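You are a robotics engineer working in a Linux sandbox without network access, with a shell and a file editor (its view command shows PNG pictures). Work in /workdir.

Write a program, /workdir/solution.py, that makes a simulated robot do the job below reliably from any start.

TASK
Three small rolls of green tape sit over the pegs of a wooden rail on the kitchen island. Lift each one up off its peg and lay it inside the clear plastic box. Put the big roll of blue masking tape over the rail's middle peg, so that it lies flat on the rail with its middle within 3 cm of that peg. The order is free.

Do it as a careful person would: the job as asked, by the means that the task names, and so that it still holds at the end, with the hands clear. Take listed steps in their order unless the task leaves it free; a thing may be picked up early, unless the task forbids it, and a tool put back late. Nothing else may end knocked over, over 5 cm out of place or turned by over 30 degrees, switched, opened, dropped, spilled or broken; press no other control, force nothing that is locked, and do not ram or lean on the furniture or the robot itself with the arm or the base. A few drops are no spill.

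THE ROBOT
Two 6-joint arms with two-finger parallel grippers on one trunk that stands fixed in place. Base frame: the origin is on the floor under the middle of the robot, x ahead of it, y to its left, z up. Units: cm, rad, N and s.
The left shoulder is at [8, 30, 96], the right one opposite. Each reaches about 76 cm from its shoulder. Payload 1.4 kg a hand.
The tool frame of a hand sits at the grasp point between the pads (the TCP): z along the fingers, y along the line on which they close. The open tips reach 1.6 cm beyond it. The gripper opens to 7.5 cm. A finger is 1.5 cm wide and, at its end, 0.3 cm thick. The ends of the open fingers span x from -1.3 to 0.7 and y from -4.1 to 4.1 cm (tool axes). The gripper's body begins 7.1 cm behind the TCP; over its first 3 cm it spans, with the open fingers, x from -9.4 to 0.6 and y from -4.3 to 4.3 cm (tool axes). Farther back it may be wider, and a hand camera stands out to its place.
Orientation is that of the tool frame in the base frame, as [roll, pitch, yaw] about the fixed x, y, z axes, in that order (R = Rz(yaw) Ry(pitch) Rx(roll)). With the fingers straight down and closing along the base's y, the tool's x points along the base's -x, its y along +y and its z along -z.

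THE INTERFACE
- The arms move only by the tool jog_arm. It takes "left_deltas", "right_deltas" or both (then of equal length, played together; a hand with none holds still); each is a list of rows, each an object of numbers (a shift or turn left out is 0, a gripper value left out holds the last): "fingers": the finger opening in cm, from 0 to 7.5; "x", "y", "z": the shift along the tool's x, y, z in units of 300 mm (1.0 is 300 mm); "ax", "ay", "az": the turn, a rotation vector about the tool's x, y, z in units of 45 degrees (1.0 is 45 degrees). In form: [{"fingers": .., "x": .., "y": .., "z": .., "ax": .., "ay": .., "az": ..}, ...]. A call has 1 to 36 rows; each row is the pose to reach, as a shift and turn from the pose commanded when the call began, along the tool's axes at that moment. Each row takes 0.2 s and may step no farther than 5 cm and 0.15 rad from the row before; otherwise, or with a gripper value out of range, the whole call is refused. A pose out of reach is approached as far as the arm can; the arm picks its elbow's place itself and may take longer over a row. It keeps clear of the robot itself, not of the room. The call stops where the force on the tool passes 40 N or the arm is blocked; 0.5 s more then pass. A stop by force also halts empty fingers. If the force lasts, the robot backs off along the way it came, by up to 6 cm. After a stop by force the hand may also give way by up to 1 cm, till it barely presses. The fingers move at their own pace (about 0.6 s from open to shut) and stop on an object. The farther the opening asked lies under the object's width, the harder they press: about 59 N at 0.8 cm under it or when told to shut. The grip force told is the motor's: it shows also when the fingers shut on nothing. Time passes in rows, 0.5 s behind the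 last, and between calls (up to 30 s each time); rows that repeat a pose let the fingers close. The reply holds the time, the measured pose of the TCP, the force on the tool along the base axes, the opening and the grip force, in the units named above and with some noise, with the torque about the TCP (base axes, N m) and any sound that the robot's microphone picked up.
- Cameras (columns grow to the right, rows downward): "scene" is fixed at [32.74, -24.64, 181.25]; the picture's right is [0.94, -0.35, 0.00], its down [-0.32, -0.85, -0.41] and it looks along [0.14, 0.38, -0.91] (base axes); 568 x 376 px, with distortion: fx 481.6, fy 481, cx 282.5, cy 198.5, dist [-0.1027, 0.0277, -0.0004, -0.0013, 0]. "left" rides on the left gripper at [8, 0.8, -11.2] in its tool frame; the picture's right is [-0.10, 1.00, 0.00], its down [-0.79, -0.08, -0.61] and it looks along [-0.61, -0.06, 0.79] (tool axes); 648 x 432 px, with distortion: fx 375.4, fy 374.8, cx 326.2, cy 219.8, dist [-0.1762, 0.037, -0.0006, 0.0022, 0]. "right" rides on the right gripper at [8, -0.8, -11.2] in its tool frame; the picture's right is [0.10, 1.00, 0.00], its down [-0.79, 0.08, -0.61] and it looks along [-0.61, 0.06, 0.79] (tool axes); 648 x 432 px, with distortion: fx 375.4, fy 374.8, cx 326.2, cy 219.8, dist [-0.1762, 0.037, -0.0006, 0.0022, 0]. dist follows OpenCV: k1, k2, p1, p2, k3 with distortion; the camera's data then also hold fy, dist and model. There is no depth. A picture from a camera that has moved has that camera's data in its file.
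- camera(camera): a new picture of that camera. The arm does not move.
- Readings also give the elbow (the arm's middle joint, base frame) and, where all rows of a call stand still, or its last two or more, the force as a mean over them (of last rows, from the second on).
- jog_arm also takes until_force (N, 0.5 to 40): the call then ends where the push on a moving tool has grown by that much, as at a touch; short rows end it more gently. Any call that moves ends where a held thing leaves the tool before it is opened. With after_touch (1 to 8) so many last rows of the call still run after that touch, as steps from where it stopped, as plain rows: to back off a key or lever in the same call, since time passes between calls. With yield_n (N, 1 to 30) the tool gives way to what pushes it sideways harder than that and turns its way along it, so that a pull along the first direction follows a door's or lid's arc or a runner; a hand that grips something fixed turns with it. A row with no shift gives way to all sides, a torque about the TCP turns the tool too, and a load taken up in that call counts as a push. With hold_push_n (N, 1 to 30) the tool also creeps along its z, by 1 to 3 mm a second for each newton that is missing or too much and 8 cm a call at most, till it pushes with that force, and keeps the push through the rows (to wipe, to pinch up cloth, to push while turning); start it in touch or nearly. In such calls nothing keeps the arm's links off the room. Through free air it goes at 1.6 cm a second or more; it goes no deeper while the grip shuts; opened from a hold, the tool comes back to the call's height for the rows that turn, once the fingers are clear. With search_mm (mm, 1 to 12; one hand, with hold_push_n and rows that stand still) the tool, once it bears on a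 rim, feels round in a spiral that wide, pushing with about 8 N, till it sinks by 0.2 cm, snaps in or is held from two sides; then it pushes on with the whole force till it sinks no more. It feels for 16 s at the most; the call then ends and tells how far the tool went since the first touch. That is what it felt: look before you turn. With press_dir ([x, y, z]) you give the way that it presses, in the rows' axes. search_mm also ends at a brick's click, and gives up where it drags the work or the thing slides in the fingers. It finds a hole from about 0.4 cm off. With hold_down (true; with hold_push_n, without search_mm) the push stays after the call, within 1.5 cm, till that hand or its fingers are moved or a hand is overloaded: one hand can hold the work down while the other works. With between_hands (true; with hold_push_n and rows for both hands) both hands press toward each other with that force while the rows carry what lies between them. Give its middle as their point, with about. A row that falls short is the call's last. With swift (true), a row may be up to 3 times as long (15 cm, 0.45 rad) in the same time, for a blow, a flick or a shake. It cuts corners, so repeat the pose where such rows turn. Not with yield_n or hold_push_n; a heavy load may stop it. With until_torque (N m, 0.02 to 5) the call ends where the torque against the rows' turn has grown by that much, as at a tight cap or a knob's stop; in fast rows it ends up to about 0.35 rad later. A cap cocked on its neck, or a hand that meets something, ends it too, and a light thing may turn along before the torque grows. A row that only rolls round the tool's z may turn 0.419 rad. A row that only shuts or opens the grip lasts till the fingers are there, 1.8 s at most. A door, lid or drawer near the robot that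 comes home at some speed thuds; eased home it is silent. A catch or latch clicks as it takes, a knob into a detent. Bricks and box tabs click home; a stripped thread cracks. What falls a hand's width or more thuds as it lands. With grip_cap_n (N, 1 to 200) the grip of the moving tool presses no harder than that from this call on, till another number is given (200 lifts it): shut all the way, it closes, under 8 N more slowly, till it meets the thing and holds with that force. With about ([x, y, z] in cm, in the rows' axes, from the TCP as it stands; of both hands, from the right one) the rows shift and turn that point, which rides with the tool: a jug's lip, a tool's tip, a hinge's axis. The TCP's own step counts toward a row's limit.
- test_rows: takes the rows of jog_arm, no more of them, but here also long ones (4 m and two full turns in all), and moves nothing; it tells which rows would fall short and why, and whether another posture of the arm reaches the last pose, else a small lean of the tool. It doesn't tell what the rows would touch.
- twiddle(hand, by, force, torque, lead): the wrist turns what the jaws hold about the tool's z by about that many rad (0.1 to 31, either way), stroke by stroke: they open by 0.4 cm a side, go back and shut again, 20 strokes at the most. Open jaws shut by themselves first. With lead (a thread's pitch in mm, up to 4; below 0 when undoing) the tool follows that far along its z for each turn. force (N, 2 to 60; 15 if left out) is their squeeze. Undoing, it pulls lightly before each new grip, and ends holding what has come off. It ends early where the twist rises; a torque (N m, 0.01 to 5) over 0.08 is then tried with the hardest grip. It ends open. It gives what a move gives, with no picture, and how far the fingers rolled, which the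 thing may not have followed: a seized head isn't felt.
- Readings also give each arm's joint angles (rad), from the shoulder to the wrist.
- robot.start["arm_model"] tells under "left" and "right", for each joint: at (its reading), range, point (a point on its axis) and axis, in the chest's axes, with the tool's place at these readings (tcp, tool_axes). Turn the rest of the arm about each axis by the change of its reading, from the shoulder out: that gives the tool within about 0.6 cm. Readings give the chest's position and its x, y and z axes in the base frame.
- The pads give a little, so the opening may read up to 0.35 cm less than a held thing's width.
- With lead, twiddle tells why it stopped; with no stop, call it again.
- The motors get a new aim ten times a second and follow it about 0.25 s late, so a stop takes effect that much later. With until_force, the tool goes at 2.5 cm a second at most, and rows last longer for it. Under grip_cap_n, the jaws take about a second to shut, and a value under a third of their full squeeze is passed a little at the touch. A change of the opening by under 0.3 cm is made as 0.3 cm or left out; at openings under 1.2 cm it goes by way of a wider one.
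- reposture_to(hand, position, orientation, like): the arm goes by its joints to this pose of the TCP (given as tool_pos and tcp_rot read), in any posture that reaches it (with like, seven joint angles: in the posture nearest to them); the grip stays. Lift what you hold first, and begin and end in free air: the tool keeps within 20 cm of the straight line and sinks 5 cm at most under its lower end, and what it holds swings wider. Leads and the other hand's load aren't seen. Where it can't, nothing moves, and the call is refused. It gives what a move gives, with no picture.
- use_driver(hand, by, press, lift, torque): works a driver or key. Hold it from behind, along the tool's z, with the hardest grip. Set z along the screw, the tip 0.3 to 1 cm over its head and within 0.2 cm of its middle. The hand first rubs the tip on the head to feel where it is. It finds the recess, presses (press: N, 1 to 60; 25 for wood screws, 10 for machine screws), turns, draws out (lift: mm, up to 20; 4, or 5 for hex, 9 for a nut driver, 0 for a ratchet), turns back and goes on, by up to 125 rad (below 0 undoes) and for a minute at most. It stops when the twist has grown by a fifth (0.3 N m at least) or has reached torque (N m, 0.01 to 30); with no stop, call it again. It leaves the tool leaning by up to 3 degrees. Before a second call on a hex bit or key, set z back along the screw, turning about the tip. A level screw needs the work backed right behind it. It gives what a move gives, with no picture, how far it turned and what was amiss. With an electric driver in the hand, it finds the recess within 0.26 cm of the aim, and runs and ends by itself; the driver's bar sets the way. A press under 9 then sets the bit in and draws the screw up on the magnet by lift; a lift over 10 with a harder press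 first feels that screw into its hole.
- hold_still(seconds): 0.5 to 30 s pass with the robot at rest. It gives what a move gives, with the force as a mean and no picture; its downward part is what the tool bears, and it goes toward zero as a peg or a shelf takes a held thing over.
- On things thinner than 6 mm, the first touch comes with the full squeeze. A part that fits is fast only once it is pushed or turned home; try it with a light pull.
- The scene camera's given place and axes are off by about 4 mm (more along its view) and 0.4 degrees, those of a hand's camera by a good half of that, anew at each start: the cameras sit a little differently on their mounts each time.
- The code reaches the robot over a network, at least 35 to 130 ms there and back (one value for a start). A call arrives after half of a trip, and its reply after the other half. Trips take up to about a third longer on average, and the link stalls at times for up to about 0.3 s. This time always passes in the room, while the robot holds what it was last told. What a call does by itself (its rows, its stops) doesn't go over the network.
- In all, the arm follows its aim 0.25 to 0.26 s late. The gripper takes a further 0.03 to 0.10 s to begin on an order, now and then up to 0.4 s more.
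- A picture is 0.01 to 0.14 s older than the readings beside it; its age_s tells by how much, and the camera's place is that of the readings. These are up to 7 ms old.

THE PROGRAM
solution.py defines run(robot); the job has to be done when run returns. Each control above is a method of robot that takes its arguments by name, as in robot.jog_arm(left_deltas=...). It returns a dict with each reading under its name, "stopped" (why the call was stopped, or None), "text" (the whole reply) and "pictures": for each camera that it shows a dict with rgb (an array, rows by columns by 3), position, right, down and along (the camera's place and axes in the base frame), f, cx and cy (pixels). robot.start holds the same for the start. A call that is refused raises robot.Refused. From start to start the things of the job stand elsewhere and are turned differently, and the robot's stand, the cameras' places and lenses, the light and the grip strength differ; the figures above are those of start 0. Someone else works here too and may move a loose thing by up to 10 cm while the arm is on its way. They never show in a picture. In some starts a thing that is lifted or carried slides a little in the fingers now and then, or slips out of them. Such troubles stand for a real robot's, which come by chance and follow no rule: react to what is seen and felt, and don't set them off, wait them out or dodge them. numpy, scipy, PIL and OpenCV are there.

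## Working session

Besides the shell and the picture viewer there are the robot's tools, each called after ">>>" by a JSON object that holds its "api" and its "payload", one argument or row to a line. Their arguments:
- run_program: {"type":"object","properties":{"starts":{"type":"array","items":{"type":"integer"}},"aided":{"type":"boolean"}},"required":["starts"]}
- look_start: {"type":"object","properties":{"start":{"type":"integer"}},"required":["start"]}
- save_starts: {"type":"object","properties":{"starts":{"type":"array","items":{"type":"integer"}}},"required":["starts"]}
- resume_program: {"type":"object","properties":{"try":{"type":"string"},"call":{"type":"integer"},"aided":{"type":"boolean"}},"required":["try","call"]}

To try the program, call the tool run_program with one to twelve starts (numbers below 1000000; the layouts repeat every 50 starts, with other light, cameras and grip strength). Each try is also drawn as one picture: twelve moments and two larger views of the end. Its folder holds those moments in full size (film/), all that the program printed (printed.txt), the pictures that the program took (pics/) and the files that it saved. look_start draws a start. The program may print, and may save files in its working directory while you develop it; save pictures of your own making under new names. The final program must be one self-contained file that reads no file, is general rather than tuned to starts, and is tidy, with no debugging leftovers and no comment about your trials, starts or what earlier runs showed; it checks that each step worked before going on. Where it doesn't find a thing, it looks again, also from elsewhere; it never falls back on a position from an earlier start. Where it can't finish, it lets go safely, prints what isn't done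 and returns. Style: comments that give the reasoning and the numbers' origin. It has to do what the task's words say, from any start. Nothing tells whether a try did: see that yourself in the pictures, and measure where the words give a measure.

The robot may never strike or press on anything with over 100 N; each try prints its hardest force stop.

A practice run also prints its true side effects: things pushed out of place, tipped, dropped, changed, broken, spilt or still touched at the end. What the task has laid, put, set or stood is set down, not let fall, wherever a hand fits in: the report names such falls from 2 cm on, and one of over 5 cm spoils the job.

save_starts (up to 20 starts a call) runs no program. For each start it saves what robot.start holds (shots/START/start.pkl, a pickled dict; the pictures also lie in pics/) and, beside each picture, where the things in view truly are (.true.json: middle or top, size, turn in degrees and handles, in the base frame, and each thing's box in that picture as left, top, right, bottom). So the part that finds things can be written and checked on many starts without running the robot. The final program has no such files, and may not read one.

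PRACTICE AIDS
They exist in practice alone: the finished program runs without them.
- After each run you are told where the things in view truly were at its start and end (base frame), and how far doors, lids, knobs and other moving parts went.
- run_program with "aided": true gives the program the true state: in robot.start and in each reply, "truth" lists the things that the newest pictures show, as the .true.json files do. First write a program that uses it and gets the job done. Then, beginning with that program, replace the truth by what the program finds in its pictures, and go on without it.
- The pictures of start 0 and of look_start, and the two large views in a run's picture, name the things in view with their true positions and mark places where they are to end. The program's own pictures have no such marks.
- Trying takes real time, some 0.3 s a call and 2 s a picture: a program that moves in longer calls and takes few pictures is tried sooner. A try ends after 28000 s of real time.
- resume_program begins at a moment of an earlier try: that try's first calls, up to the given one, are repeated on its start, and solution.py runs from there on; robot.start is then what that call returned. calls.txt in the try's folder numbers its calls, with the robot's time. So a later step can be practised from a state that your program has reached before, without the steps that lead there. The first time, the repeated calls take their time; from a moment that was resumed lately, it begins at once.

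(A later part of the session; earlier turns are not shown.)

```bash
cd /workdir && cat src/b_vision.py
```

```text
# ---------------------------------------------------------------- pictures

class View:
    """A picture with its lens and its camera's place (rows of axes: right, down, along)."""

    def __init__(self, picture):
        self.rgb = cv2.GaussianBlur(picture["rgb"].astype(np.float32), (0, 0), 0.7)
        self.position = np.array(picture["position"], float)
        given = [picture["right"], picture["down"], picture["along"]]
        u, _, vt = np.linalg.svd(np.array(given, float))
        self.axes = u @ vt
        self.focal = np.array([picture["f"], picture.get("fy", picture["f"])])
        self.middle = np.array([picture["cx"], picture["cy"]])
        self.dist = np.array(picture.get("dist", np.zeros(5)), float)
        # The robot is dark and grey; nothing of the job is.
        bright = self.rgb.max(2)
        self.dark = ((bright < 90) & (bright - self.rgb.min(2) < 18)).astype(np.float32)
        # How strongly each pixel has a roll's colour; linear, so that edges stay in place.
        self.tint = {roll: self.rgb @ np.float32(roll.weights) / 255 for roll in (GREEN, BLUE)}
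        # The same without the brightness: 0 on wood, and cut off at 0.2, which a roll passes.
        self.purity = {roll: np.clip(tint * 255 / (bright + 25), 0, 0.2)
                       for roll, tint in self.tint.items()}
        # The log ratio of blue to red, which light and shade leave alone.
        self.blueness = np.log((self.rgb[..., 2] + 20) / (self.rgb[..., 0] + 20))

    def project(self, points):
        seen = (points - self.position) @ self.axes.T
        depth = np.maximum(seen[..., 2], 0.01)
        x, y = seen[..., 0] / depth, seen[..., 1] / depth
        k1, k2, p1, p2, k3 = self.dist
        r2 = x * x + y * y
        gain = 1 + r2 * (k1 + r2 * (k2 + r2 * k3))
        bent = np.stack([x * gain + 2 * p1 * x * y + p2 * (r2 + 2 * x * x),
                         y * gain + 2 * p2 * x * y + p1 * (r2 + 2 * y * y)], -1)
        return np.clip(bent * self.focal + self.middle, -9999, 9999)

    def outward(self, points, tangents):
        """Pixels of points on an outline, and the outline's outward normals in the picture."""
        pixels = self.project(points)
        along = self.project(points + 0.01 * tangents) - pixels
        along /= np.linalg.norm(along, axis=1, keepdims=True) + 1e-9
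        return pixels, np.column_stack([-along[:, 1], along[:, 0]])

    def shows(self, points):
        """Whether points lie within the picture."""
        seen = (points - self.position) @ self.axes.T
        pixels = self.project(points)
        # Far off the axis the lens model folds points back into the picture.
        ahead = np.linalg.norm(seen[..., :2], axis=-1) < 1.5 * seen[..., 2]
        return ahead & ((pixels >= 0) & (pixels < self.dark.shape[::-1])).all(-1)

    def behind(self, points, z):
        """Where the lines of sight through points reach height z."""
        way = points - self.position
        return self.position + way * (z - self.position[2]) / way[..., 2:]

    def pixels_per_cm(self, point):
        return self.focal[0] / norm(point - self.position)


def sample(image, pixels, outside=0.0):
    """Values of an image at an array of pixels with one or two leading dimensions."""
    grid = pixels.astype(np.float32).reshape(len(pixels), -1, 2)
    values = cv2.remap(image, grid, None, cv2.INTER_LINEAR, borderValue=(outside,) * 4)
    return values.reshape(pixels.shape[:-1] + image.shape[2:])


def level_grid(centre, reach, cell):
    """Points of a level grid that reaches so far in x and y from its centre."""
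    x, y = np.meshgrid(*[np.arange(-r, r + cell / 2, cell) for r in reach])
    return centre + np.stack([x, y, 0 * x], -1)


# ---------------------------------------------------------------- finding rolls

Sighting = namedtuple("Sighting", "roll centre axis support")


def roll_outline(roll, centre, axis, eye, count=48):
    """Points and tangents of the edges at which a roll's colour ends, seen from eye."""
    height = (eye - centre) @ axis
    toward = eye - centre - height * axis
    distance = norm(toward) + 1e-6
    toward /= distance
    aside = np.cross(axis, toward)
    angles = (np.arange(count) + 0.5) * 2 * np.pi / count
    radial = np.outer(np.cos(angles), toward) + np.outer(np.sin(angles), aside)
    along = np.cross(axis, radial)
    wall_seen = np.cos(angles) > roll.radius / distance
    points, tangents = [], []
    for side in (1, -1):
        face = centre + side * roll.half * axis
        face_seen = side * height > roll.half
        # A rim is on the silhouette where just one of the two surfaces at it shows.
        edge = wall_seen != face_seen
        points.append(face + roll.radius * radial[edge])
        tangents.append(along[edge] * (side if face_seen else -side))
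        if side * height > roll.half + 0.12 * distance:
            points.append(face + roll.bore * radial[::2])
            tangents.append(-side * along[::2])
        if distance > 1.5 * roll.radius:
            graze = np.arccos(roll.radius / distance)
            flank = roll.radius * (np.cos(graze) * toward + side * np.sin(graze) * aside)
            points.append(centre + flank + np.outer(np.linspace(-0.7, 0.7, 5) * roll.half, axis))
            tangents.append(np.tile(side * axis, (5, 1)))
    return np.vstack(points), np.vstack(tangents)


def strongest_edges(image, pixels, normals, window):
    """Offset along each normal at which the image falls most steeply, and by how much."""
    steps = np.arange(-window - 1.5, window + 1.6, 0.5)
    profile = sample(image, pixels[:, None] + steps[:, None] * normals[:, None], np.nan)
    fall = np.nan_to_num(profile[:, :-4] - profile[:, 4:])
    steps = steps[2:-2]
    best = np.argmax(fall * (1 - 0.3 * (steps / steps[-1]) ** 2), 1).clip(1, len(steps) - 2)
    before, peak, after = (fall[np.arange(len(best)), best + i] for i in (-1, 0, 1))
    between = np.clip((before - after) / (2 * (before - 2 * peak + after) - 1e-9), -1, 1)
    return steps[best] + 0.5 * between, peak


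def fit_roll(view, roll, centre, axis, height_doubt, axis_doubt):
    """Fit a roll's outline to the picture's edges, from a guess that is within 0.7 cm.

    The doubts (cm, rad) say how far the guessed height and axis may be off. The support of
    the result is the share of the unhidden outline that lies on an edge.
    """
    scale = view.pixels_per_cm(centre)
    state = np.zeros(6)                                  # shift and turn from the guess
    doubts = np.array([3.0, 3.0, height_doubt] + [axis_doubt] * 3)
    other_roll = view.purity[BLUE if roll is GREEN else GREEN]
    for reach in (0.8, 0.5, 0.3, 0.15, 0.1):
        rotation = turn(state[3:])
        points, tangents = roll_outline(roll, centre + state[:3], rotation @ axis, view.position)
        pixels, normals = view.outward(points, tangents)
        window = max(2.0, round(reach * scale))
        offsets, falls = strongest_edges(view.tint[roll], pixels, normals, window)
        edges = pixels + offsets[:, None] * normals
        unhidden = sample(view.dark, pixels, 1.0) < 0.5
        # An edge against the robot may be a finger's edge in front of the roll.
        free = sample(view.dark, edges + 3 * normals, 1.0) < 0.5
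        free &= sample(other_roll, pixels - 3 * normals) < 0.15
        good = free & (falls > 0.03)
        if good.sum() < 16:
            return Sighting(roll, centre, axis, 0.0)
        body = (points[good] - centre - state[:3]) @ rotation

        def misfit(s):
            moved = view.project(centre + s[:3] + body @ turn(s[3:]).T)
            return ((moved - edges[good]) * normals[good]).sum(1)

        for _ in range(3):
            weight = 1 / np.sqrt(1 + (misfit(state) / max(0.5, window / 5)) ** 2)
            state = least_squares(lambda s: np.r_[weight * misfit(s), s / doubts], state,
                                  max_nfev=4).x
    on_edge = (np.abs(misfit(state)) < 1.0).sum()
    support = on_edge / max((unhidden & free).sum(), on_edge, 0.5 * len(points))
    return Sighting(roll, centre + state[:3], turn(state[3:]) @ axis, float(support))


def search_roll(view, roll, centre, axis, reach):
    """The place within reach of centre where a roll's outline best encloses its colour, and
    how well it does."""
    points, tangents = roll_outline(roll, centre, axis, view.position, 24)
    _, normals = view.outward(points, tangents)
    band = normals * max(1.5, 0.25 * view.pixels_per_cm(centre))
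    across = np.arange(-reach, reach + 0.01, 0.3)
    # The distance shows only in the size, which a far camera can't tell.
    along = across[::2] if norm(centre - view.position) < 50 else [0.0]
    sight = (centre - view.position) / norm(centre - view.position)
    right = np.cross(view.axes[1], sight)
    frame = np.array([right / norm(right), np.cross(sight, right / norm(right)), sight])
    shifts = np.stack(np.meshgrid(across, across, along), -1).reshape(-1, 3) @ frame
    pixels = view.project(points + shifts[:, None])
    purity = view.purity[roll]
    score = (sample(purity, pixels - band) - sample(purity, pixels + band)).mean(1)
    return centre + shifts[np.argmax(score)], score.max()


def best_supported(sightings):
    return max(sightings, key=lambda seen: seen.support)


def find_roll(view, guess, reach):
    """A roll as it shows within reach of a guess, with about the guessed tilt."""
    centre, _ = search_roll(view, guess.roll, guess.centre, guess.axis, reach)
    return best_supported(fit_roll(view, guess.roll, start, guess.axis, 1.0, 0.1)
                          for start in (guess.centre, centre))


def find_tilted_roll(view, guess, reach):
    """A roll as it shows within reach of a guess, however it is tilted."""
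    axes = [turn(tilt * heading(way)) @ UP for tilt in np.radians([15, 35, 55, 80])
            for way in np.linspace(0, 2 * np.pi, round(20 * np.sin(tilt)), endpoint=False)]
    matches = sorted(((*search_roll(view, guess.roll, guess.centre, axis, reach), axis)
                      for axis in axes), key=lambda match: -match[1])
    seen = best_supported(fit_roll(view, guess.roll, centre, axis, 1.0, 0.3)
                          for centre, _, axis in matches[:5])
    return seen._replace(axis=np.copysign(1, seen.axis[2]) * seen.axis)


def ring_spots(view, roll, z, region):
    """Middles of the rings of a roll's colour in a region (centre, reach), put at height z."""
    cell = 0.25
    grid = level_grid(at_height(region[0], z), region[1], cell)
    purity = sample(view.purity[roll], view.project(grid)) * view.shows(grid)
    radius = np.linalg.norm(level_grid(np.zeros(3), (roll.radius + 3,) * 2, cell), axis=2)
    face = (radius > roll.bore + 0.1) & (radius < roll.radius - 0.1)
    # A ring has another colour inside it and round it, unlike a mark on the blue floor.
    hole, around = radius < 0.5 * roll.bore, np.abs(radius - roll.radius - 2.5) < 0.5
    template = face / face.sum() - 0.7 * hole / hole.sum() - 0.7 * around / around.sum()
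    score = cv2.filter2D(purity, -1, template)
    spots = []
    while score.max() > 0.06 and len(spots) < 8:
        spots.append(grid[np.unravel_index(np.argmax(score), score.shape)])
        score[np.linalg.norm(grid - spots[-1], axis=2) < 0.8 * roll.radius] = 0
    return spots


# ---------------------------------------------------------------- finding the rail and the box

SEARCH_CELL = 0.3


def along_line(points, length, marks):
    return np.column_stack([np.interp(marks, length, values) for values in points.T])


def rounded_outline(half, corner, count):
    """Evenly spaced points and outward normals of a level rounded rectangle about the origin."""
    angles = np.linspace(0, 2 * np.pi, 2000, endpoint=False) + 1e-3
    normals = heading(np.r_[angles, angles[0]])
    points = np.sign(normals) * np.r_[np.subtract(half, corner), 0] + corner * normals
    length = np.r_[0, np.cumsum(np.linalg.norm(np.diff(points, axis=0), axis=1))]
    marks = (np.arange(count) + 0.5) * length[-1] / count
    return along_line(points, length, marks), along_line(normals, length, marks)


def clear_of_things(view):
    """Where a picture shows neither the robot nor a roll, nor their blurred edges."""
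    hidden = (view.dark > 0.5) | (view.purity[GREEN] > 0.08) | (view.purity[BLUE] > 0.15)
    return 1 - cv2.dilate(hidden.astype(np.float32), np.ones((7, 7), np.uint8))


def edge_field(view, grid, contrast):
    """On a level grid, arrows up to 1 long that point into a thing which is bluer than the
    island by about contrast. Far stronger edges belong to other things and fade out."""
    blur = max(0.1, 0.4 * SEARCH_CELL * view.pixels_per_cm(grid.mean((0, 1))))
    level = sample(cv2.GaussianBlur(view.blueness, (0, 0), blur), view.project(grid), np.nan)
    level[~view.shows(grid)] = np.nan
    slope = np.gradient(cv2.GaussianBlur(level / contrast, (0, 0), 0.17 / SEARCH_CELL), SEARCH_CELL)
    slope = np.nan_to_num(np.dstack(slope[::-1]))
    steep = np.linalg.norm(slope, axis=2, keepdims=True)
    clear = sample(clear_of_things(view), view.project(grid))[..., None]
    return clear * slope / np.hypot(steep, 0.5) / (1 + (steep / 5) ** 2)


def outline_match(field, points, normals, yaw):
    """For each cell, how well a field's arrows point into an outline that is turned by yaw."""
    rotation = turn(yaw * UP)
    cells = np.round(points @ rotation.T / SEARCH_CELL).astype(int)
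    half = np.abs(cells).max()
    template = np.zeros((2 * half + 1, 2 * half + 1, 2), np.float32)
    np.add.at(template, (cells[:, 1] + half, cells[:, 0] + half), -(normals @ rotation.T)[:, :2])
    padded = np.pad(field.astype(np.float32), ((half, half), (half, half), (0, 0)))
    return cv2.matchTemplate(padded, template / len(points), cv2.TM_CCORR)


def peg_map(view, feet):
    """How much a view looks like a bare peg standing on each of these points, from 0 to 1.

    The pegs are some 30 % yellower than the rail.
    """
    wood = np.where((view.purity[BLUE] > 0.08) | (view.dark > 0.5), np.nan, view.blueness)
    aside = np.cross(feet - view.position, UP)
    aside /= np.linalg.norm(aside, axis=-1, keepdims=True) + 1e-9
    votes = []
    for z in (0.5, 1.1, 1.7, 2.3):
        left, peg, right = (sample(wood, view.project(feet + z * UP + way * aside), np.nan)
                            for way in (-1.1, 0.0, 1.1))
        votes.append(np.clip(np.nan_to_num(np.minimum(left, right) - peg) / 0.25, 0, 1))
    shown = (np.mean(votes, 0) * view.shows(feet)).astype(np.float32)
    return cv2.GaussianBlur(shown, (0, 0), 0.2 / SEARCH_CELL)


def search_rail(view, region, yaws):
    """The rail in a region (centre, reach), by its outline and its three pegs; and the score.

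    The pegs alone are faint from straight above, and the outline alone is easily mistaken.
    """
    tops = level_grid(at_height(region[0], RAIL_TOP), np.add(region[1], RAIL_HALF[0]), SEARCH_CELL)
    # The rail is 8 to 20 % yellower than the island. It ends at its foot on the side toward the
    # camera, and at its top on the far side.
    field = 0.0
    for grid, facing in ((tops - (RAIL_TOP - TABLE) * UP, 1), (tops, -1)):
        arrows = edge_field(view, grid, -0.12)
        away = (arrows * (grid - view.position)[..., :2]).sum(2, keepdims=True)
        field += arrows * (facing * away > 0)
    pegs = peg_map(view, tops)
    # An edge looks like pegs all along, so what shows between the three counts against them.
    gaps = pegs.copy()
    # A green roll stands in for the peg that it hides; under the blue one there may be pegs.
    for spot in ring_spots(view, GREEN, RAIL_TOP + 2 * GREEN.half, WORK_AREA):
        off = np.linalg.norm((tops - spot)[..., :2], axis=2)
        pegs[off < 2.5] = 0.8 - 0.1 * off[off < 2.5] ** 2
        gaps[off < 5.0] = 0
    for spot in ring_spots(view, BLUE, RAIL_TOP + 2 * BLUE.half, WORK_AREA):
        pegs = np.maximum(pegs, 0.4 * (np.linalg.norm((tops - spot)[..., :2], axis=2) < 6.5))
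    points, normals = rounded_outline(RAIL_HALF, 0.1, 200)
    outside = (np.abs(tops - region[0])[..., :2] > region[1]).any(2)
    cells = (tops - tops[0, 0])[..., :2] / SEARCH_CELL
    best = (None, -np.inf)
    for yaw in yaws:
        step = heading(yaw)[:2] * PEG_PITCH / SEARCH_CELL
        row = np.array([sample(pegs, cells + k * step) for k in (-1, 0, 1)])
        score = row.mean(0) + row.min(0) - sum(sample(gaps, cells + k * step) for k in (-0.5, 0.5))
        # The short ends count threefold: they tell the rail from the island's edge.
        score += 2 * outline_match(field, points, normals * [3, 1, 1], yaw)
        score[outside] = -np.inf
        if score.max() > best[1]:
            best = (Place(tops.reshape(-1, 3)[score.argmax()], yaw), score.max())
    return best


def rail_likeness(view, earlier, rail):
    """How alike two pictures of one camera are round the rail's ends; near 1 if it stayed put."""
    clear = clear_of_things(view) * clear_of_things(earlier)
    edges = [cv2.GaussianBlur(picture.rgb[..., 2], (0, 0), 1) for picture in (view, earlier)]
    edges = [image - cv2.GaussianBlur(image * clear, (0, 0), 2.5)
             / (cv2.GaussianBlur(clear, (0, 0), 2.5) + 1e-6) for image in edges]
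    likeness = []
    for way in (1, -1):
        end = np.array([way * (RAIL_HALF[0] + 0.5), 0.0, (TABLE - RAIL_TOP) / 2])
        pixels = view.project(rail.to_room(level_grid(end, (2.0, 4.0), 0.2)))
        now, then = (sample(image * clear, pixels).ravel() for image in edges)
        likeness.append(now @ then / (norm(now) * norm(then) + 1e-6))
    return min(likeness)


def search_box(view, slack, last):
    """The box anywhere in the work area, and the fit's support; slack is the doubt of its height.

    The clear plastic makes what lies behind it about 5 % bluer. That is faint, so the best few
    matches of the rim are each given a closer look, and its last place, if any, a head start.
    """
    grid = level_grid(at_height(WORK_AREA[0], BOX_RIM), WORK_AREA[1], SEARCH_CELL)
    field = edge_field(view, grid, 0.05)
    points, normals = rounded_outline(BOX_HALF, BOX_CORNER, 160)
    yaws = np.radians(np.arange(0, 180, 4))
    scores = np.array([outline_match(field, points, normals, yaw) for yaw in yaws])
    if last:
        scores += 0.25 * (np.linalg.norm(grid - last.centre, axis=2) < 2)
    fits = []
    for _ in range(3):
        k, i, j = np.unravel_index(scores.argmax(), scores.shape)
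        box, support = fit_box(view, Place(grid[i, j], yaws[k]), slack)
        fits.append((scores[k, i, j] + support, box, support))
        scores[:, np.linalg.norm(grid - grid[i, j], axis=2) < 3] = 0
    note("  boxes", *[f"{f[0]:.2f}/{f[2]:.2f}" for f in fits])  # DBG
    return max(fits, key=lambda fit: fit[0])[1:]


def box_silhouette(view, box, count=100):
    """Points (in the box's own axes) on its silhouette, their pixels and outward normals."""
    def flatten(points):
        seen = (box.to_room(points) - view.position) @ view.axes.T
        return (seen[:, :2] / np.maximum(seen[:, 2:], 1.0)).astype(np.float32)

    hulls = []
    for part in BOX_PARTS:
        points = np.vstack([rounded_outline(half, corner, 120)[0] + (z - BOX_RIM) * UP
                            for half, corner, z in part])
        order = cv2.convexHull(flatten(points), returnPoints=False).ravel()
        hulls.append(points[np.r_[order[::-1], order[-1]]])
    points, tangents = [], []
    for hull, other in permutations(hulls):
        length = np.r_[0, np.cumsum(np.linalg.norm(np.diff(flatten(hull), axis=0), axis=1))]
        marks = (np.arange(count) + 0.5) * length[-1] / count
        here, ahead = (along_line(hull, length, marks + step) for step in (0, 0.4 * marks[0]))
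        cover = flatten(other)
        bare = [cv2.pointPolygonTest(cover, spot, False) < 0 for spot in flatten(here).tolist()]
        points.append(here[bare])
        tangents.append((ahead - here)[bare])
    points = np.vstack(points)
    return (points, *view.outward(box.to_room(points), np.vstack(tangents) @ box.axes.T))


def nudge_box(view, box, reach, swing):
    """The place within reach and swing of a guess at which the box's silhouette fits best."""
    scale = view.pixels_per_cm(box.centre)
    clear = clear_of_things(view)
    blueness, weight = (cv2.GaussianBlur(image, (0, 0), max(0.6, 0.1 * scale))
                        for image in (view.blueness * clear, clear))
    blueness /= weight + 1e-6
    shifts = level_grid(np.zeros(3), (reach, reach), 0.25).reshape(-1, 1, 3)
    best = (-np.inf, box)
    for yaw in box.yaw + np.linspace(-swing, swing, 2 * int(swing / 0.04) + 1):
        turned = Place(box.centre, yaw)
        points, _, normals = box_silhouette(view, turned, 60)
        pixels = view.project(turned.to_room(points) + shifts)
        inner, outer = (pixels + way * max(1.5, 0.25 * scale) * normals for way in (-1, 1))
        rise = sample(blueness, inner) - sample(blueness, outer)
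        votes = rise / np.hypot(rise, 0.025) / (1 + (rise / 0.2) ** 2)
        score = (votes * sample(clear, inner) * sample(clear, outer)).mean(1)
        if score.max() > best[0]:
            best = (score.max(), Place(box.centre + shifts[score.argmax(), 0], yaw))
    return best[1]


def fit_box(view, box, height_doubt):
    """Fit the box's silhouette to the picture's edges, from a guess that is within 0.6 cm.

    Returns the place and the share of the unhidden silhouette that lies on an edge.
    """
    scale = view.pixels_per_cm(box.centre)
    blueness = cv2.GaussianBlur(view.blueness, (0, 0), max(0.5, 0.07 * scale))
    clear = clear_of_things(view)
    state = np.zeros(4)                                  # shift and turn from the guess

    def place(s):
        return Place(box.centre + s[:3], box.yaw + s[3])

    for reach in (0.7, 0.45, 0.3, 0.3):
        points, pixels, out = box_silhouette(view, place(state))
        offsets, falls = strongest_edges(blueness, pixels, out, max(2.0, round(reach * scale)))
        edges = pixels + offsets[:, None] * out
        free = sample(clear, pixels) * sample(clear, edges) > 0.5
        good = free & (falls > 0.008) & (falls < 0.15)
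        if good.sum() < 20:
            return box, 0.0

        def misfit(s):
            moved = view.project(place(s).to_room(points))
            return ((moved - edges) * out).sum(1)[good] / max(0.6, 0.07 * scale)

        for _ in range(3):
            weight = 1 / np.sqrt(1 + (misfit(state) * 0.3 / reach) ** 2)
            state = least_squares(lambda s: np.r_[weight * misfit(s), s[:2], s[2] / height_doubt],
                                  state, max_nfev=4).x
    on_edge = (np.abs(misfit(state)) < 1.5).sum()
    return place(state), float(on_edge / max(free.sum(), 0.4 * len(points)))


def find_box(view, guess, reach):
    """The box as it shows in a hand's view within reach of a guess, and the fit's support.

    Glare in the box can mislead the search, so several heights and the guess itself are tried.
    """
    guesses = [nudge_box(view, Place(guess.centre + z * UP, guess.yaw), reach, 0.08 * reach)
               for z in (-0.5, 0.0, 0.5)]
    return max((fit_box(view, box, 0.3) for box in [guess] + guesses), key=lambda fit: fit[1])


# ---------------------------------------------------------------- finding the fingertips

def camera_offset(view, tcp, axes):
    """How far the hand's camera sits from its given place (tool axes), and the fit's support.

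    It is found from the outline of the fully open fingertips, whose true place is known.
    """
    points, tangents = [], []
    for side in (1, -1):
        # The end of the pad, the finger's top, and its outer flank, which thickens backward.
        corners = np.array([[-0.5, 3.75, 1.6], [0.6, 3.75, 1.6], [0.6, 4.0, 1.6], [0.6, 4.2, 0.0]])
        corners[:, 1] *= side
        for a, b, count in zip(corners, corners[1:], (8, 3, 8)):
            points.append(a + np.outer(np.linspace(0.2, 0.85, count), b - a))
            tangents.append(np.tile(side * (a - b), (count, 1)))
    points, tangents = tcp + np.vstack(points) @ axes.T, np.vstack(tangents) @ axes.T
    darkness = -np.minimum(view.rgb.max(2), 170) / 255
    _, normals = view.outward(points, tangents)
    across = np.arange(-0.9, 0.91, 0.075)
    shifts = np.stack(np.meshgrid(across, across, across[::3]), -1).reshape(-1, 3) @ view.axes
    pixels = view.project(points + shifts[:, None])
    contrast = sample(darkness, pixels - 2 * normals) - sample(darkness, pixels + 2 * normals)
    shift = shifts[np.argmax(np.minimum(contrast, 0.15).mean(1))]
    pixels = view.project(points + shift)
    offsets, falls = strongest_edges(darkness, pixels, normals, 3)
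    edges = pixels + offsets[:, None] * normals

    def misfit(s):
        return ((view.project(points + s) - edges) * normals).sum(1) * (falls > 0.06)

    shift = least_squares(lambda s: np.r_[misfit(s), s], shift, loss="cauchy").x
    return -shift @ axes, float(((np.abs(misfit(shift)) < 1.2) & (falls > 0.06)).mean())
```

```bash
cd /workdir && cat src/c_arm.py
```

```text
# ---------------------------------------------------------------- the arms

class Trouble(Exception):
    """A step did not work out; the caller may look again and retry."""


def straight(start, end, step=0.5):
    """Poses on the straight way between two; the last comes twice, to let the arm catch up.

    The steps are short, most of all sideways: far out, a quick change of reach lets the hand
    stray from its readings by centimetres for a moment.
    """
    way, swing = end[0] - start[0], turn_of(start[1].T @ end[1])
    count = max(norm(way * [1.6, 1.6, 1.0]) / step, norm(swing) / 0.02)
    count = int(np.clip(np.ceil(count), 1, 35))
    shares = np.r_[np.arange(1, count + 1) / count, 1.0]
    return [(start[0] + way * share, start[1] @ turn(swing * share)) for share in shares]


class Arm:
    """One arm, moved and read in the scene camera's frame.

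    The readings' error behaves like fixed offsets of the six joints and a shift of the whole
    arm. These are estimated from the rolls that the hand's camera sees.
    """

    OPEN = 7.5
    BORNE = 2.5         # a hand that stands this far above its command rests on something

    def __init__(self, robot, side):
        self.robot, self.side = robot, side
        model = robot.start["arm_model"][side]
        chest = np.array(robot.start["chest position"])
        self.real = [i for i, axis in enumerate(model["axis"]) if norm(axis) > 0.5]
        self.zero = np.array(model["at"])[self.real]
        self.pivots = np.array(model["point"])[self.real] + chest
        hinges = np.array(model["axis"])[self.real]
        self.hinges = hinges / np.linalg.norm(hinges, axis=1, keepdims=True)
        u, _, vt = np.linalg.svd(np.array(model["tool_axes"]).T)
        self.tool = (np.array(model["tcp"]) + chest, u @ vt)
        # Plans stay off the joints' ends, which leaves room for corrections.
        self.limits = np.array(model["range"])[self.real] + [0.07, -0.07]
        self.mount, self.mount_support = np.zeros(3), 0.0
        self.error = np.zeros(9)                        # six joint offsets, then the shift
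        self.doubt = self.first_doubt = self.doubt_at_start()
        self.read(robot.start)
        self.command = self.reading

    # ---- kinematics

    def chain(self, joints):
        """Tool place, tool axes, and the joints' pivots and hinges at one or many postures."""
        angles = joints - self.zero
        rotation = np.broadcast_to(np.eye(3), angles.shape[:-1] + (3, 3))
        shift, pivots, hinges = 0.0, [], []
        for i, (hinge, pivot) in enumerate(zip(self.hinges, self.pivots)):
            pivots.append(rotation @ pivot + shift)
            hinges.append(rotation @ hinge)
            spin, angle = np.cross(np.eye(3), hinge), angles[..., i, None, None]
            bend = np.eye(3) + np.sin(angle) * spin + (1 - np.cos(angle)) * (spin @ spin)
            rotation = rotation @ bend
            shift = pivots[-1] - rotation @ pivot
        return (rotation @ self.tool[0] + shift, rotation @ self.tool[1],
                np.stack(pivots, -2), np.stack(hinges, -2))

    def bearing(self, points):
        """Direction of points from the shoulder."""
        way = points - self.pivots[0]
        return np.arctan2(way[..., 1], way[..., 0])

    def least_bend(self, tcps):
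        """The least reading of the elbow (third joint) with the tool at each of many places.

        The elbow is straight at 0.2 rad, where the arm can't correct its reach; a bend of b
        from there costs 6.5 b * b cm. It stays bent by 0.2 rad, both truly and as it is read, and
        by a little more as read where the true arm falls short of the readings.
        """
        farther = heading(self.bearing(tcps)) @ self.error[6:]
        return 0.2 + np.sqrt(0.2 ** 2 + np.maximum(farther, -0.1 * farther) / 6.5)

    def solve_all(self, tcps, axes, slack=0.0):
        """Joint readings that truly put the tool at many poses; NaN where out of reach."""
        low, high = np.tile(self.limits[:, 0] - slack, (len(tcps), 1)), self.limits[:, 1] + slack
        low[:, 2] = self.least_bend(tcps) - 4 * slack
        joints = np.tile([0.0, 0.7, 1.0, 0.9, np.pi / 2, 0.0], (len(tcps), 1))
        joints[:, 0] = self.bearing(tcps) * self.hinges[0, 2]
        last = np.full(len(tcps), np.inf)
        busy = np.arange(len(tcps))
        for _ in range(40):
            if not len(busy):
                break
            at, rotation, pivots, hinges = self.chain(joints[busy] + self.error[:6])
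            # A turn is weighed as the way of a point 20 cm out.
            miss = np.c_[tcps[busy] - self.error[6:] - at,
                         20 * turn_of(axes[busy] @ rotation.swapaxes(1, 2))]
            size = np.linalg.norm(miss, axis=1)
            effect = np.concatenate([np.cross(hinges, at[:, None] - pivots), 20 * hinges], 2)
            damped = effect @ effect.swapaxes(1, 2) + 0.3 * np.eye(6)
            step = np.linalg.solve(damped, effect @ miss[..., None])
            step = step[..., 0] / np.maximum(1, np.abs(step).max(1) / 0.4)
            joints[busy] = np.clip(joints[busy] + step, low[busy], high)
            going = (size > 0.03) & (np.abs(last[busy] - size) > 0.005)
            last[busy] = size
            busy = busy[going]
        joints[last > 0.05] = np.nan
        return joints

    def solve(self, tcp, axes):
        """Joint readings for one pose; the room that plans leave may be used here."""
        joints = self.solve_all(tcp[None], axes[None], slack=0.05)[0]
        if np.isnan(joints[0]):
            raise Trouble("a pose is out of reach")
        return joints

    def reaches(self, tcps, axes):
        """Whether the tool gets to each of many places, with one or as many turns, with ease."""
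        joints = self.solve_all(tcps, np.broadcast_to(axes, (len(tcps), 3, 3)))
        return joints[:, 2] > self.least_bend(tcps) + 0.2

    def doubt_at_start(self):
        """Covariance of the error before anything is seen.

        The wrist's joints are off by some degrees, the others by about one. With the fingers
        down in front of the shoulder, the shift makes up for them to within about 7 mm.
        """
        spread = np.r_[np.radians([0.8, 1.0, 0.8, 4.0, 1.6, 2.6]), 0.7, 0.7, 0.3]
        front = np.array([45.0, 22.0 * np.sign(self.pivots[0, 1]), 90.0])
        at, _, pivots, hinges = self.chain(self.solve(front, hand_axes(0.0, 0.0)))
        effect = np.eye(9)
        effect[6:, :6] = -np.cross(hinges, at - pivots).T
        return effect @ np.diag(spread ** 2) @ effect.T

    def doubt_again(self):
        """Let the next views overrule what was learnt; a moved roll may have misled it."""
        self.doubt = self.doubt + 0.5 * self.first_doubt

    def correction(self, error):
        """Rotation and shift that take what is read in this posture to what is true."""
        at, axes, _, _ = self.chain(np.array([self.joints, self.joints + error[:6]]))
        rotation = axes[1] @ axes[0].T
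        return rotation, at[1] + error[6:] - rotation @ at[0]

    def read(self, reply):
        self.reading = (np.array(reply[f"{self.side}_tool_pos"], float),
                        Rotation.from_euler("xyz", reply[f"{self.side}_tcp_rot"]).as_matrix())
        self.joints = np.array(reply[f"{self.side}_joint angles"])[self.real]
        self.gap = reply[f"{self.side}_finger_gap"]
        self.force = np.array(reply[f"{self.side}_contact_force"])
        self.update_pose()

    def update_pose(self):
        rotation, shift = self.correction(self.error)
        self.tcp, self.axes = rotation @ self.reading[0] + shift, rotation @ self.reading[1]

    def lag(self):
        """How far the tool stands off its command."""
        return self.reading[0] - self.command[0]

    # ---- seeing

    def look(self):
        """A picture of the hand's camera, with the camera's best known place."""
        # The hand can creep on for a moment after the readings have come to rest.
        self.read(self.robot.hold_still(seconds=0.8))
        view = View(self.robot.camera(camera=self.side)["pictures"][self.side])
        if self.gap > self.OPEN - 0.1 and self.mount_support < 0.9:
            offset, support = camera_offset(view, *self.reading)
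            if support > max(self.mount_support, 0.6):
                self.mount, self.mount_support = offset, support
        view.given = (view.position + self.reading[1] @ self.mount, view.axes)
        self.place_camera(view)
        return view

    def place_camera(self, view):
        rotation, shift = self.correction(self.error)
        view.position, view.axes = rotation @ view.given[0] + shift, view.given[1] @ rotation.T

    def expect(self, view, marks):
        """Where known rolls show in a view, going by the error that fits them all best.

        The green rolls look alike and the error can move one onto its neighbour, so they are
        sought together: likely errors are drawn at random, each round closer to the best ones.
        """
        _, _, pivots, hinges = self.chain(self.joints + self.error[:6])
        root = np.linalg.cholesky(self.doubt)
        turns = root[:6].T @ hinges
        shifts = root[:6].T @ np.cross(hinges, view.position - pivots) + root[6:].T
        random = np.random.default_rng(0)
        mean, spread = np.zeros(9), 1.5 * np.eye(9)
        for blur in (0.8, 0.5, 0.3, 0.2):
            trials = random.multivariate_normal(mean, spread, 2500)
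            rotations, eyes = turn(trials @ turns), view.position + trials @ shifts
            score = -0.002 * (trials ** 2).sum(1)
            for roll, centre, axis, _ in marks:
                points, tangents = roll_outline(roll, centre, axis, view.position, 16)
                width = blur * view.pixels_per_cm(centre)
                band = 0.8 * width * view.outward(points, tangents)[1]
                purity = cv2.GaussianBlur(view.purity[roll], (0, 0), 0.6 * width)
                pixels = view.project(view.position + (points - eyes[:, None]) @ rotations)
                score += (sample(purity, pixels - band) - sample(purity, pixels + band)).mean(1)
            order = np.argsort(-score)[:50]
            mean = (trials[order[0]] + trials[order].mean(0)) / 2
            spread = 1.5 * np.cov(trials[order].T)
        rotation, eye = rotations[order[0]], eyes[order[0]]
        return [mark._replace(centre=view.position + (mark.centre - eye) @ rotation,
                              axis=mark.axis @ rotation) for mark in marks]

    def learn(self, view, pairs):
        """Refine the arm's error from (sighting, known roll) pairs, unless they defy belief."""
        root = np.linalg.cholesky(self.doubt)
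        rotation, shift = self.correction(self.error)
        centres = (np.array([seen.centre for seen, _ in pairs]) - shift) @ rotation
        axes = np.array([seen.axis for seen, _ in pairs]) @ rotation
        known = np.array([mark.centre for _, mark in pairs])
        # Within 24 cm, an outline gives a roll's place to 1.5 mm and its tilt to 0.01 rad.
        far = np.maximum(1, np.linalg.norm(known - view.position, axis=1) / 24)[:, None]
        weight = np.ones((len(pairs), 1))

        def misfit(change):
            rotation, shift = self.correction(self.error + root @ change)
            return np.c_[(centres @ rotation.T + shift - known) / (0.15 * far ** 2),
                         (axes @ rotation.T)[:, :2] / (0.01 * far)]

        for _ in range(4):
            fit = least_squares(lambda change: np.r_[(weight * misfit(change)).ravel(), change],
                                np.zeros(9), method="lm")
            weight = 1 / np.sqrt(1 + (misfit(fit.x) ** 2).sum(1, keepdims=True) / 25)
        note("    learn", norm(fit.x), weight.ravel(), np.degrees((self.error + root @ fit.x)[:6]), (self.error + root @ fit.x)[6:])  # DBG
        if norm(fit.x) < 5.0:
            self.error = self.error + root @ fit.x
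            self.doubt = root @ np.linalg.inv(fit.jac.T @ fit.jac) @ root.T
            self.place_camera(view)
            self.update_pose()

    def sight(self, rolls):
        """Look, correct the arm's error by the known rolls in view, and return the view."""
        view = self.look()
        # Only rolls that lie flat, and not in a stack, have a well known height and tilt.
        marks = [mark for mark in rolls if tilt_of(mark.axis) < 0.01
                 and sum(apart(mark.centre, other.centre) < 5.5 for other in rolls) == 1
                 and 8 < (mark.centre - view.position) @ view.axes[2] < 45]
        pairs = []
        for mark, guess in zip(marks, self.expect(view, marks)):
            if view.shows(guess.centre):
                seen = find_roll(view, guess, 1.2)
                note("    mark", mark.roll.name[0], mark.centre, seen.centre - mark.centre, seen.axis[:2], seen.support)  # DBG
                if seen.support > 0.65:
                    pairs.append((seen, mark))
        if pairs:
            self.learn(view, pairs)
        return view

    # ---- moving

    def play(self, poses, fingers=None, **options):
        """Run through poses given as readings; returns whether it got to the last one."""
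        origin, axes = self.command
        rows = []
        for at, rotation in poses:
            values = np.r_[(at - origin) @ axes / 30, turn_of(axes.T @ rotation) / (np.pi / 4)]
            row = dict(zip(("x", "y", "z", "ax", "ay", "az"), values.tolist()))
            rows.append(row if fingers is None else dict(row, fingers=float(fingers)))
        before = self.joints
        reply = self.robot.jog_arm(**{f"{self.side}_deltas": rows}, **options)
        self.read(reply)
        # Play and sag change with the posture: by about half a degree and 2 mm over a long move.
        way = min(1.0, norm(self.joints - before))
        self.doubt = self.doubt + way * np.diag(np.repeat([0.003, 0.006, 0.1], 3) ** 2)
        arrived = not reply["stopped"] and "out of reach" not in reply["text"]
        self.command = poses[-1] if arrived else self.reading
        note("   ", self.side[0], len(rows), "at", self.tcp, "lag", self.reading[0] - poses[-1][0], "F", self.force, "gap", self.gap, reply["stopped"] or "", "" if arrived else "SHORT")  # DBG
        return arrived

    def shift_to(self, tcp, axes=None, step=0.5, **options):
        """Move straight by what the tool still lacks to this pose.

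        The way is added to the present command, so joint friction makes the move fall short
        rather than overshoot, and calling again closes in on the pose.
        """
        origin, start = self.command
        end = start if axes is None else start @ self.axes.T @ axes
        return self.play(straight(self.command, (origin + tcp - self.tcp, end), step), **options)

    def settle(self, tcp, axes, within=0.15, tries=4, **options):
        """Close in on a pose; stops pushing where something holds the tool back."""
        for _ in range(tries):
            if norm(tcp - self.tcp) < within and norm(turn_of(self.axes.T @ axes)) < 0.025:
                return True
            if not self.shift_to(tcp, axes, **options):
                break
            # Friction alone holds the tool back by 1.5 cm at most.
            if norm(self.lag()) > 1.8:
                break
        return norm(tcp - self.tcp) < within

    def lower_to(self, tcp, axes):
        """Go down in short steps, as far as the pose or till something bears the hand.

        A hand that is borne stays above its command. So does one that friction holds, by up to
        1.7 cm, which is why more is asked where no touch is expected yet.
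        """
        for _ in range(12):
            left = self.tcp[2] - tcp[2]
            if left < 0.15 or self.lag()[2] > (1.6 if left < 0.7 else self.BORNE):
                break
            # The last bit goes slowly, and straight down, so as not to scrape.
            aim = at_height(tcp if left > 0.7 else self.tcp, self.tcp[2] - min(left, 2.0))
            if not self.shift_to(aim, axes, step=0.5 if left > 2.5 else 0.4):
                break

    def rise_to(self, height):
        """Go straight up; the shoulder makes good what friction or the reach's end takes off."""
        if self.tcp[2] < height - 0.7:
            self.shift_to(at_height(self.tcp, height))
        for _ in range(2):
            if self.tcp[2] < height - 0.7:
                posture = self.raised(self.joints, height - self.tcp[2] - min(self.lag()[2], 0))
                self.play(straight(self.command, self.chain(posture)[:2]))

    def relax(self):
        """Give up most of a push, so that the soft joints don't spring on when it ends."""
        lag = self.lag()
        if norm(lag) > 0.6:
            self.play([(self.reading[0] - lag * 0.4 / norm(lag), self.command[1])] * 2)

    def raised(self, joints, height):
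        """A posture with the tool higher, by the shoulder alone, which keeps the reach."""
        at, _, pivots, hinges = self.chain(joints)
        lever = np.cross(hinges[1], at - pivots[1])[2]
        return joints + np.clip(height / lever, -0.12, 0.12) * np.eye(6)[1]

    def swing_to(self, tcp, axes, **options):
        """Go to a pose with all joints together, so that none can meet its end on the way.

        Friction lets the hand hang up to 2 cm low meanwhile, enough to hook a carried roll on a
        peg. So it rises first and comes down last.
        """
        goal = self.solve(tcp, axes)
        start, end = self.raised(self.joints, 3.5), self.raised(goal, 3.5)
        for count in range(2, 150):
            share = np.linspace(0, 1, count)
            share += 0.6 * (3 * share ** 2 - 2 * share ** 3 - share)        # gentle at both ends
            postures = start + np.outer(share, end - start)
            at, rotations = self.chain(postures)[:2]
            at[:, 2] = np.maximum(at[:, 2], at[0, 2] + share * (at[-1, 2] - at[0, 2]))   # no dip
            swings = turn_of(rotations[:-1].swapaxes(1, 2) @ rotations[1:])
            steps = np.linalg.norm([np.diff(at, axis=0) / 4.0, swings / 0.13], axis=2)
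            # Within a row's limits, and slow at the elbow, so that the readings stay true.
            if steps.max() < 1 and np.abs(np.diff(postures[:, 2])).max() < 0.04:
                break
        arc = list(zip(at, rotations))
        poses = straight(self.command, arc[0]) + arc[1:] + straight(arc[-1], self.chain(goal)[:2])
        all(self.play(poses[i:i + 36], **options) for i in range(0, len(poses), 36))
        if norm(self.tcp - tcp) > 4.5:
            raise Trouble(f"the {self.side} arm was stopped on its way")

    def set_fingers(self, gap, rows=5, **options):
        """Open or shut the fingers; they need up to a second to begin and get there."""
        self.play([self.command] * rows, fingers=gap, **options)
```

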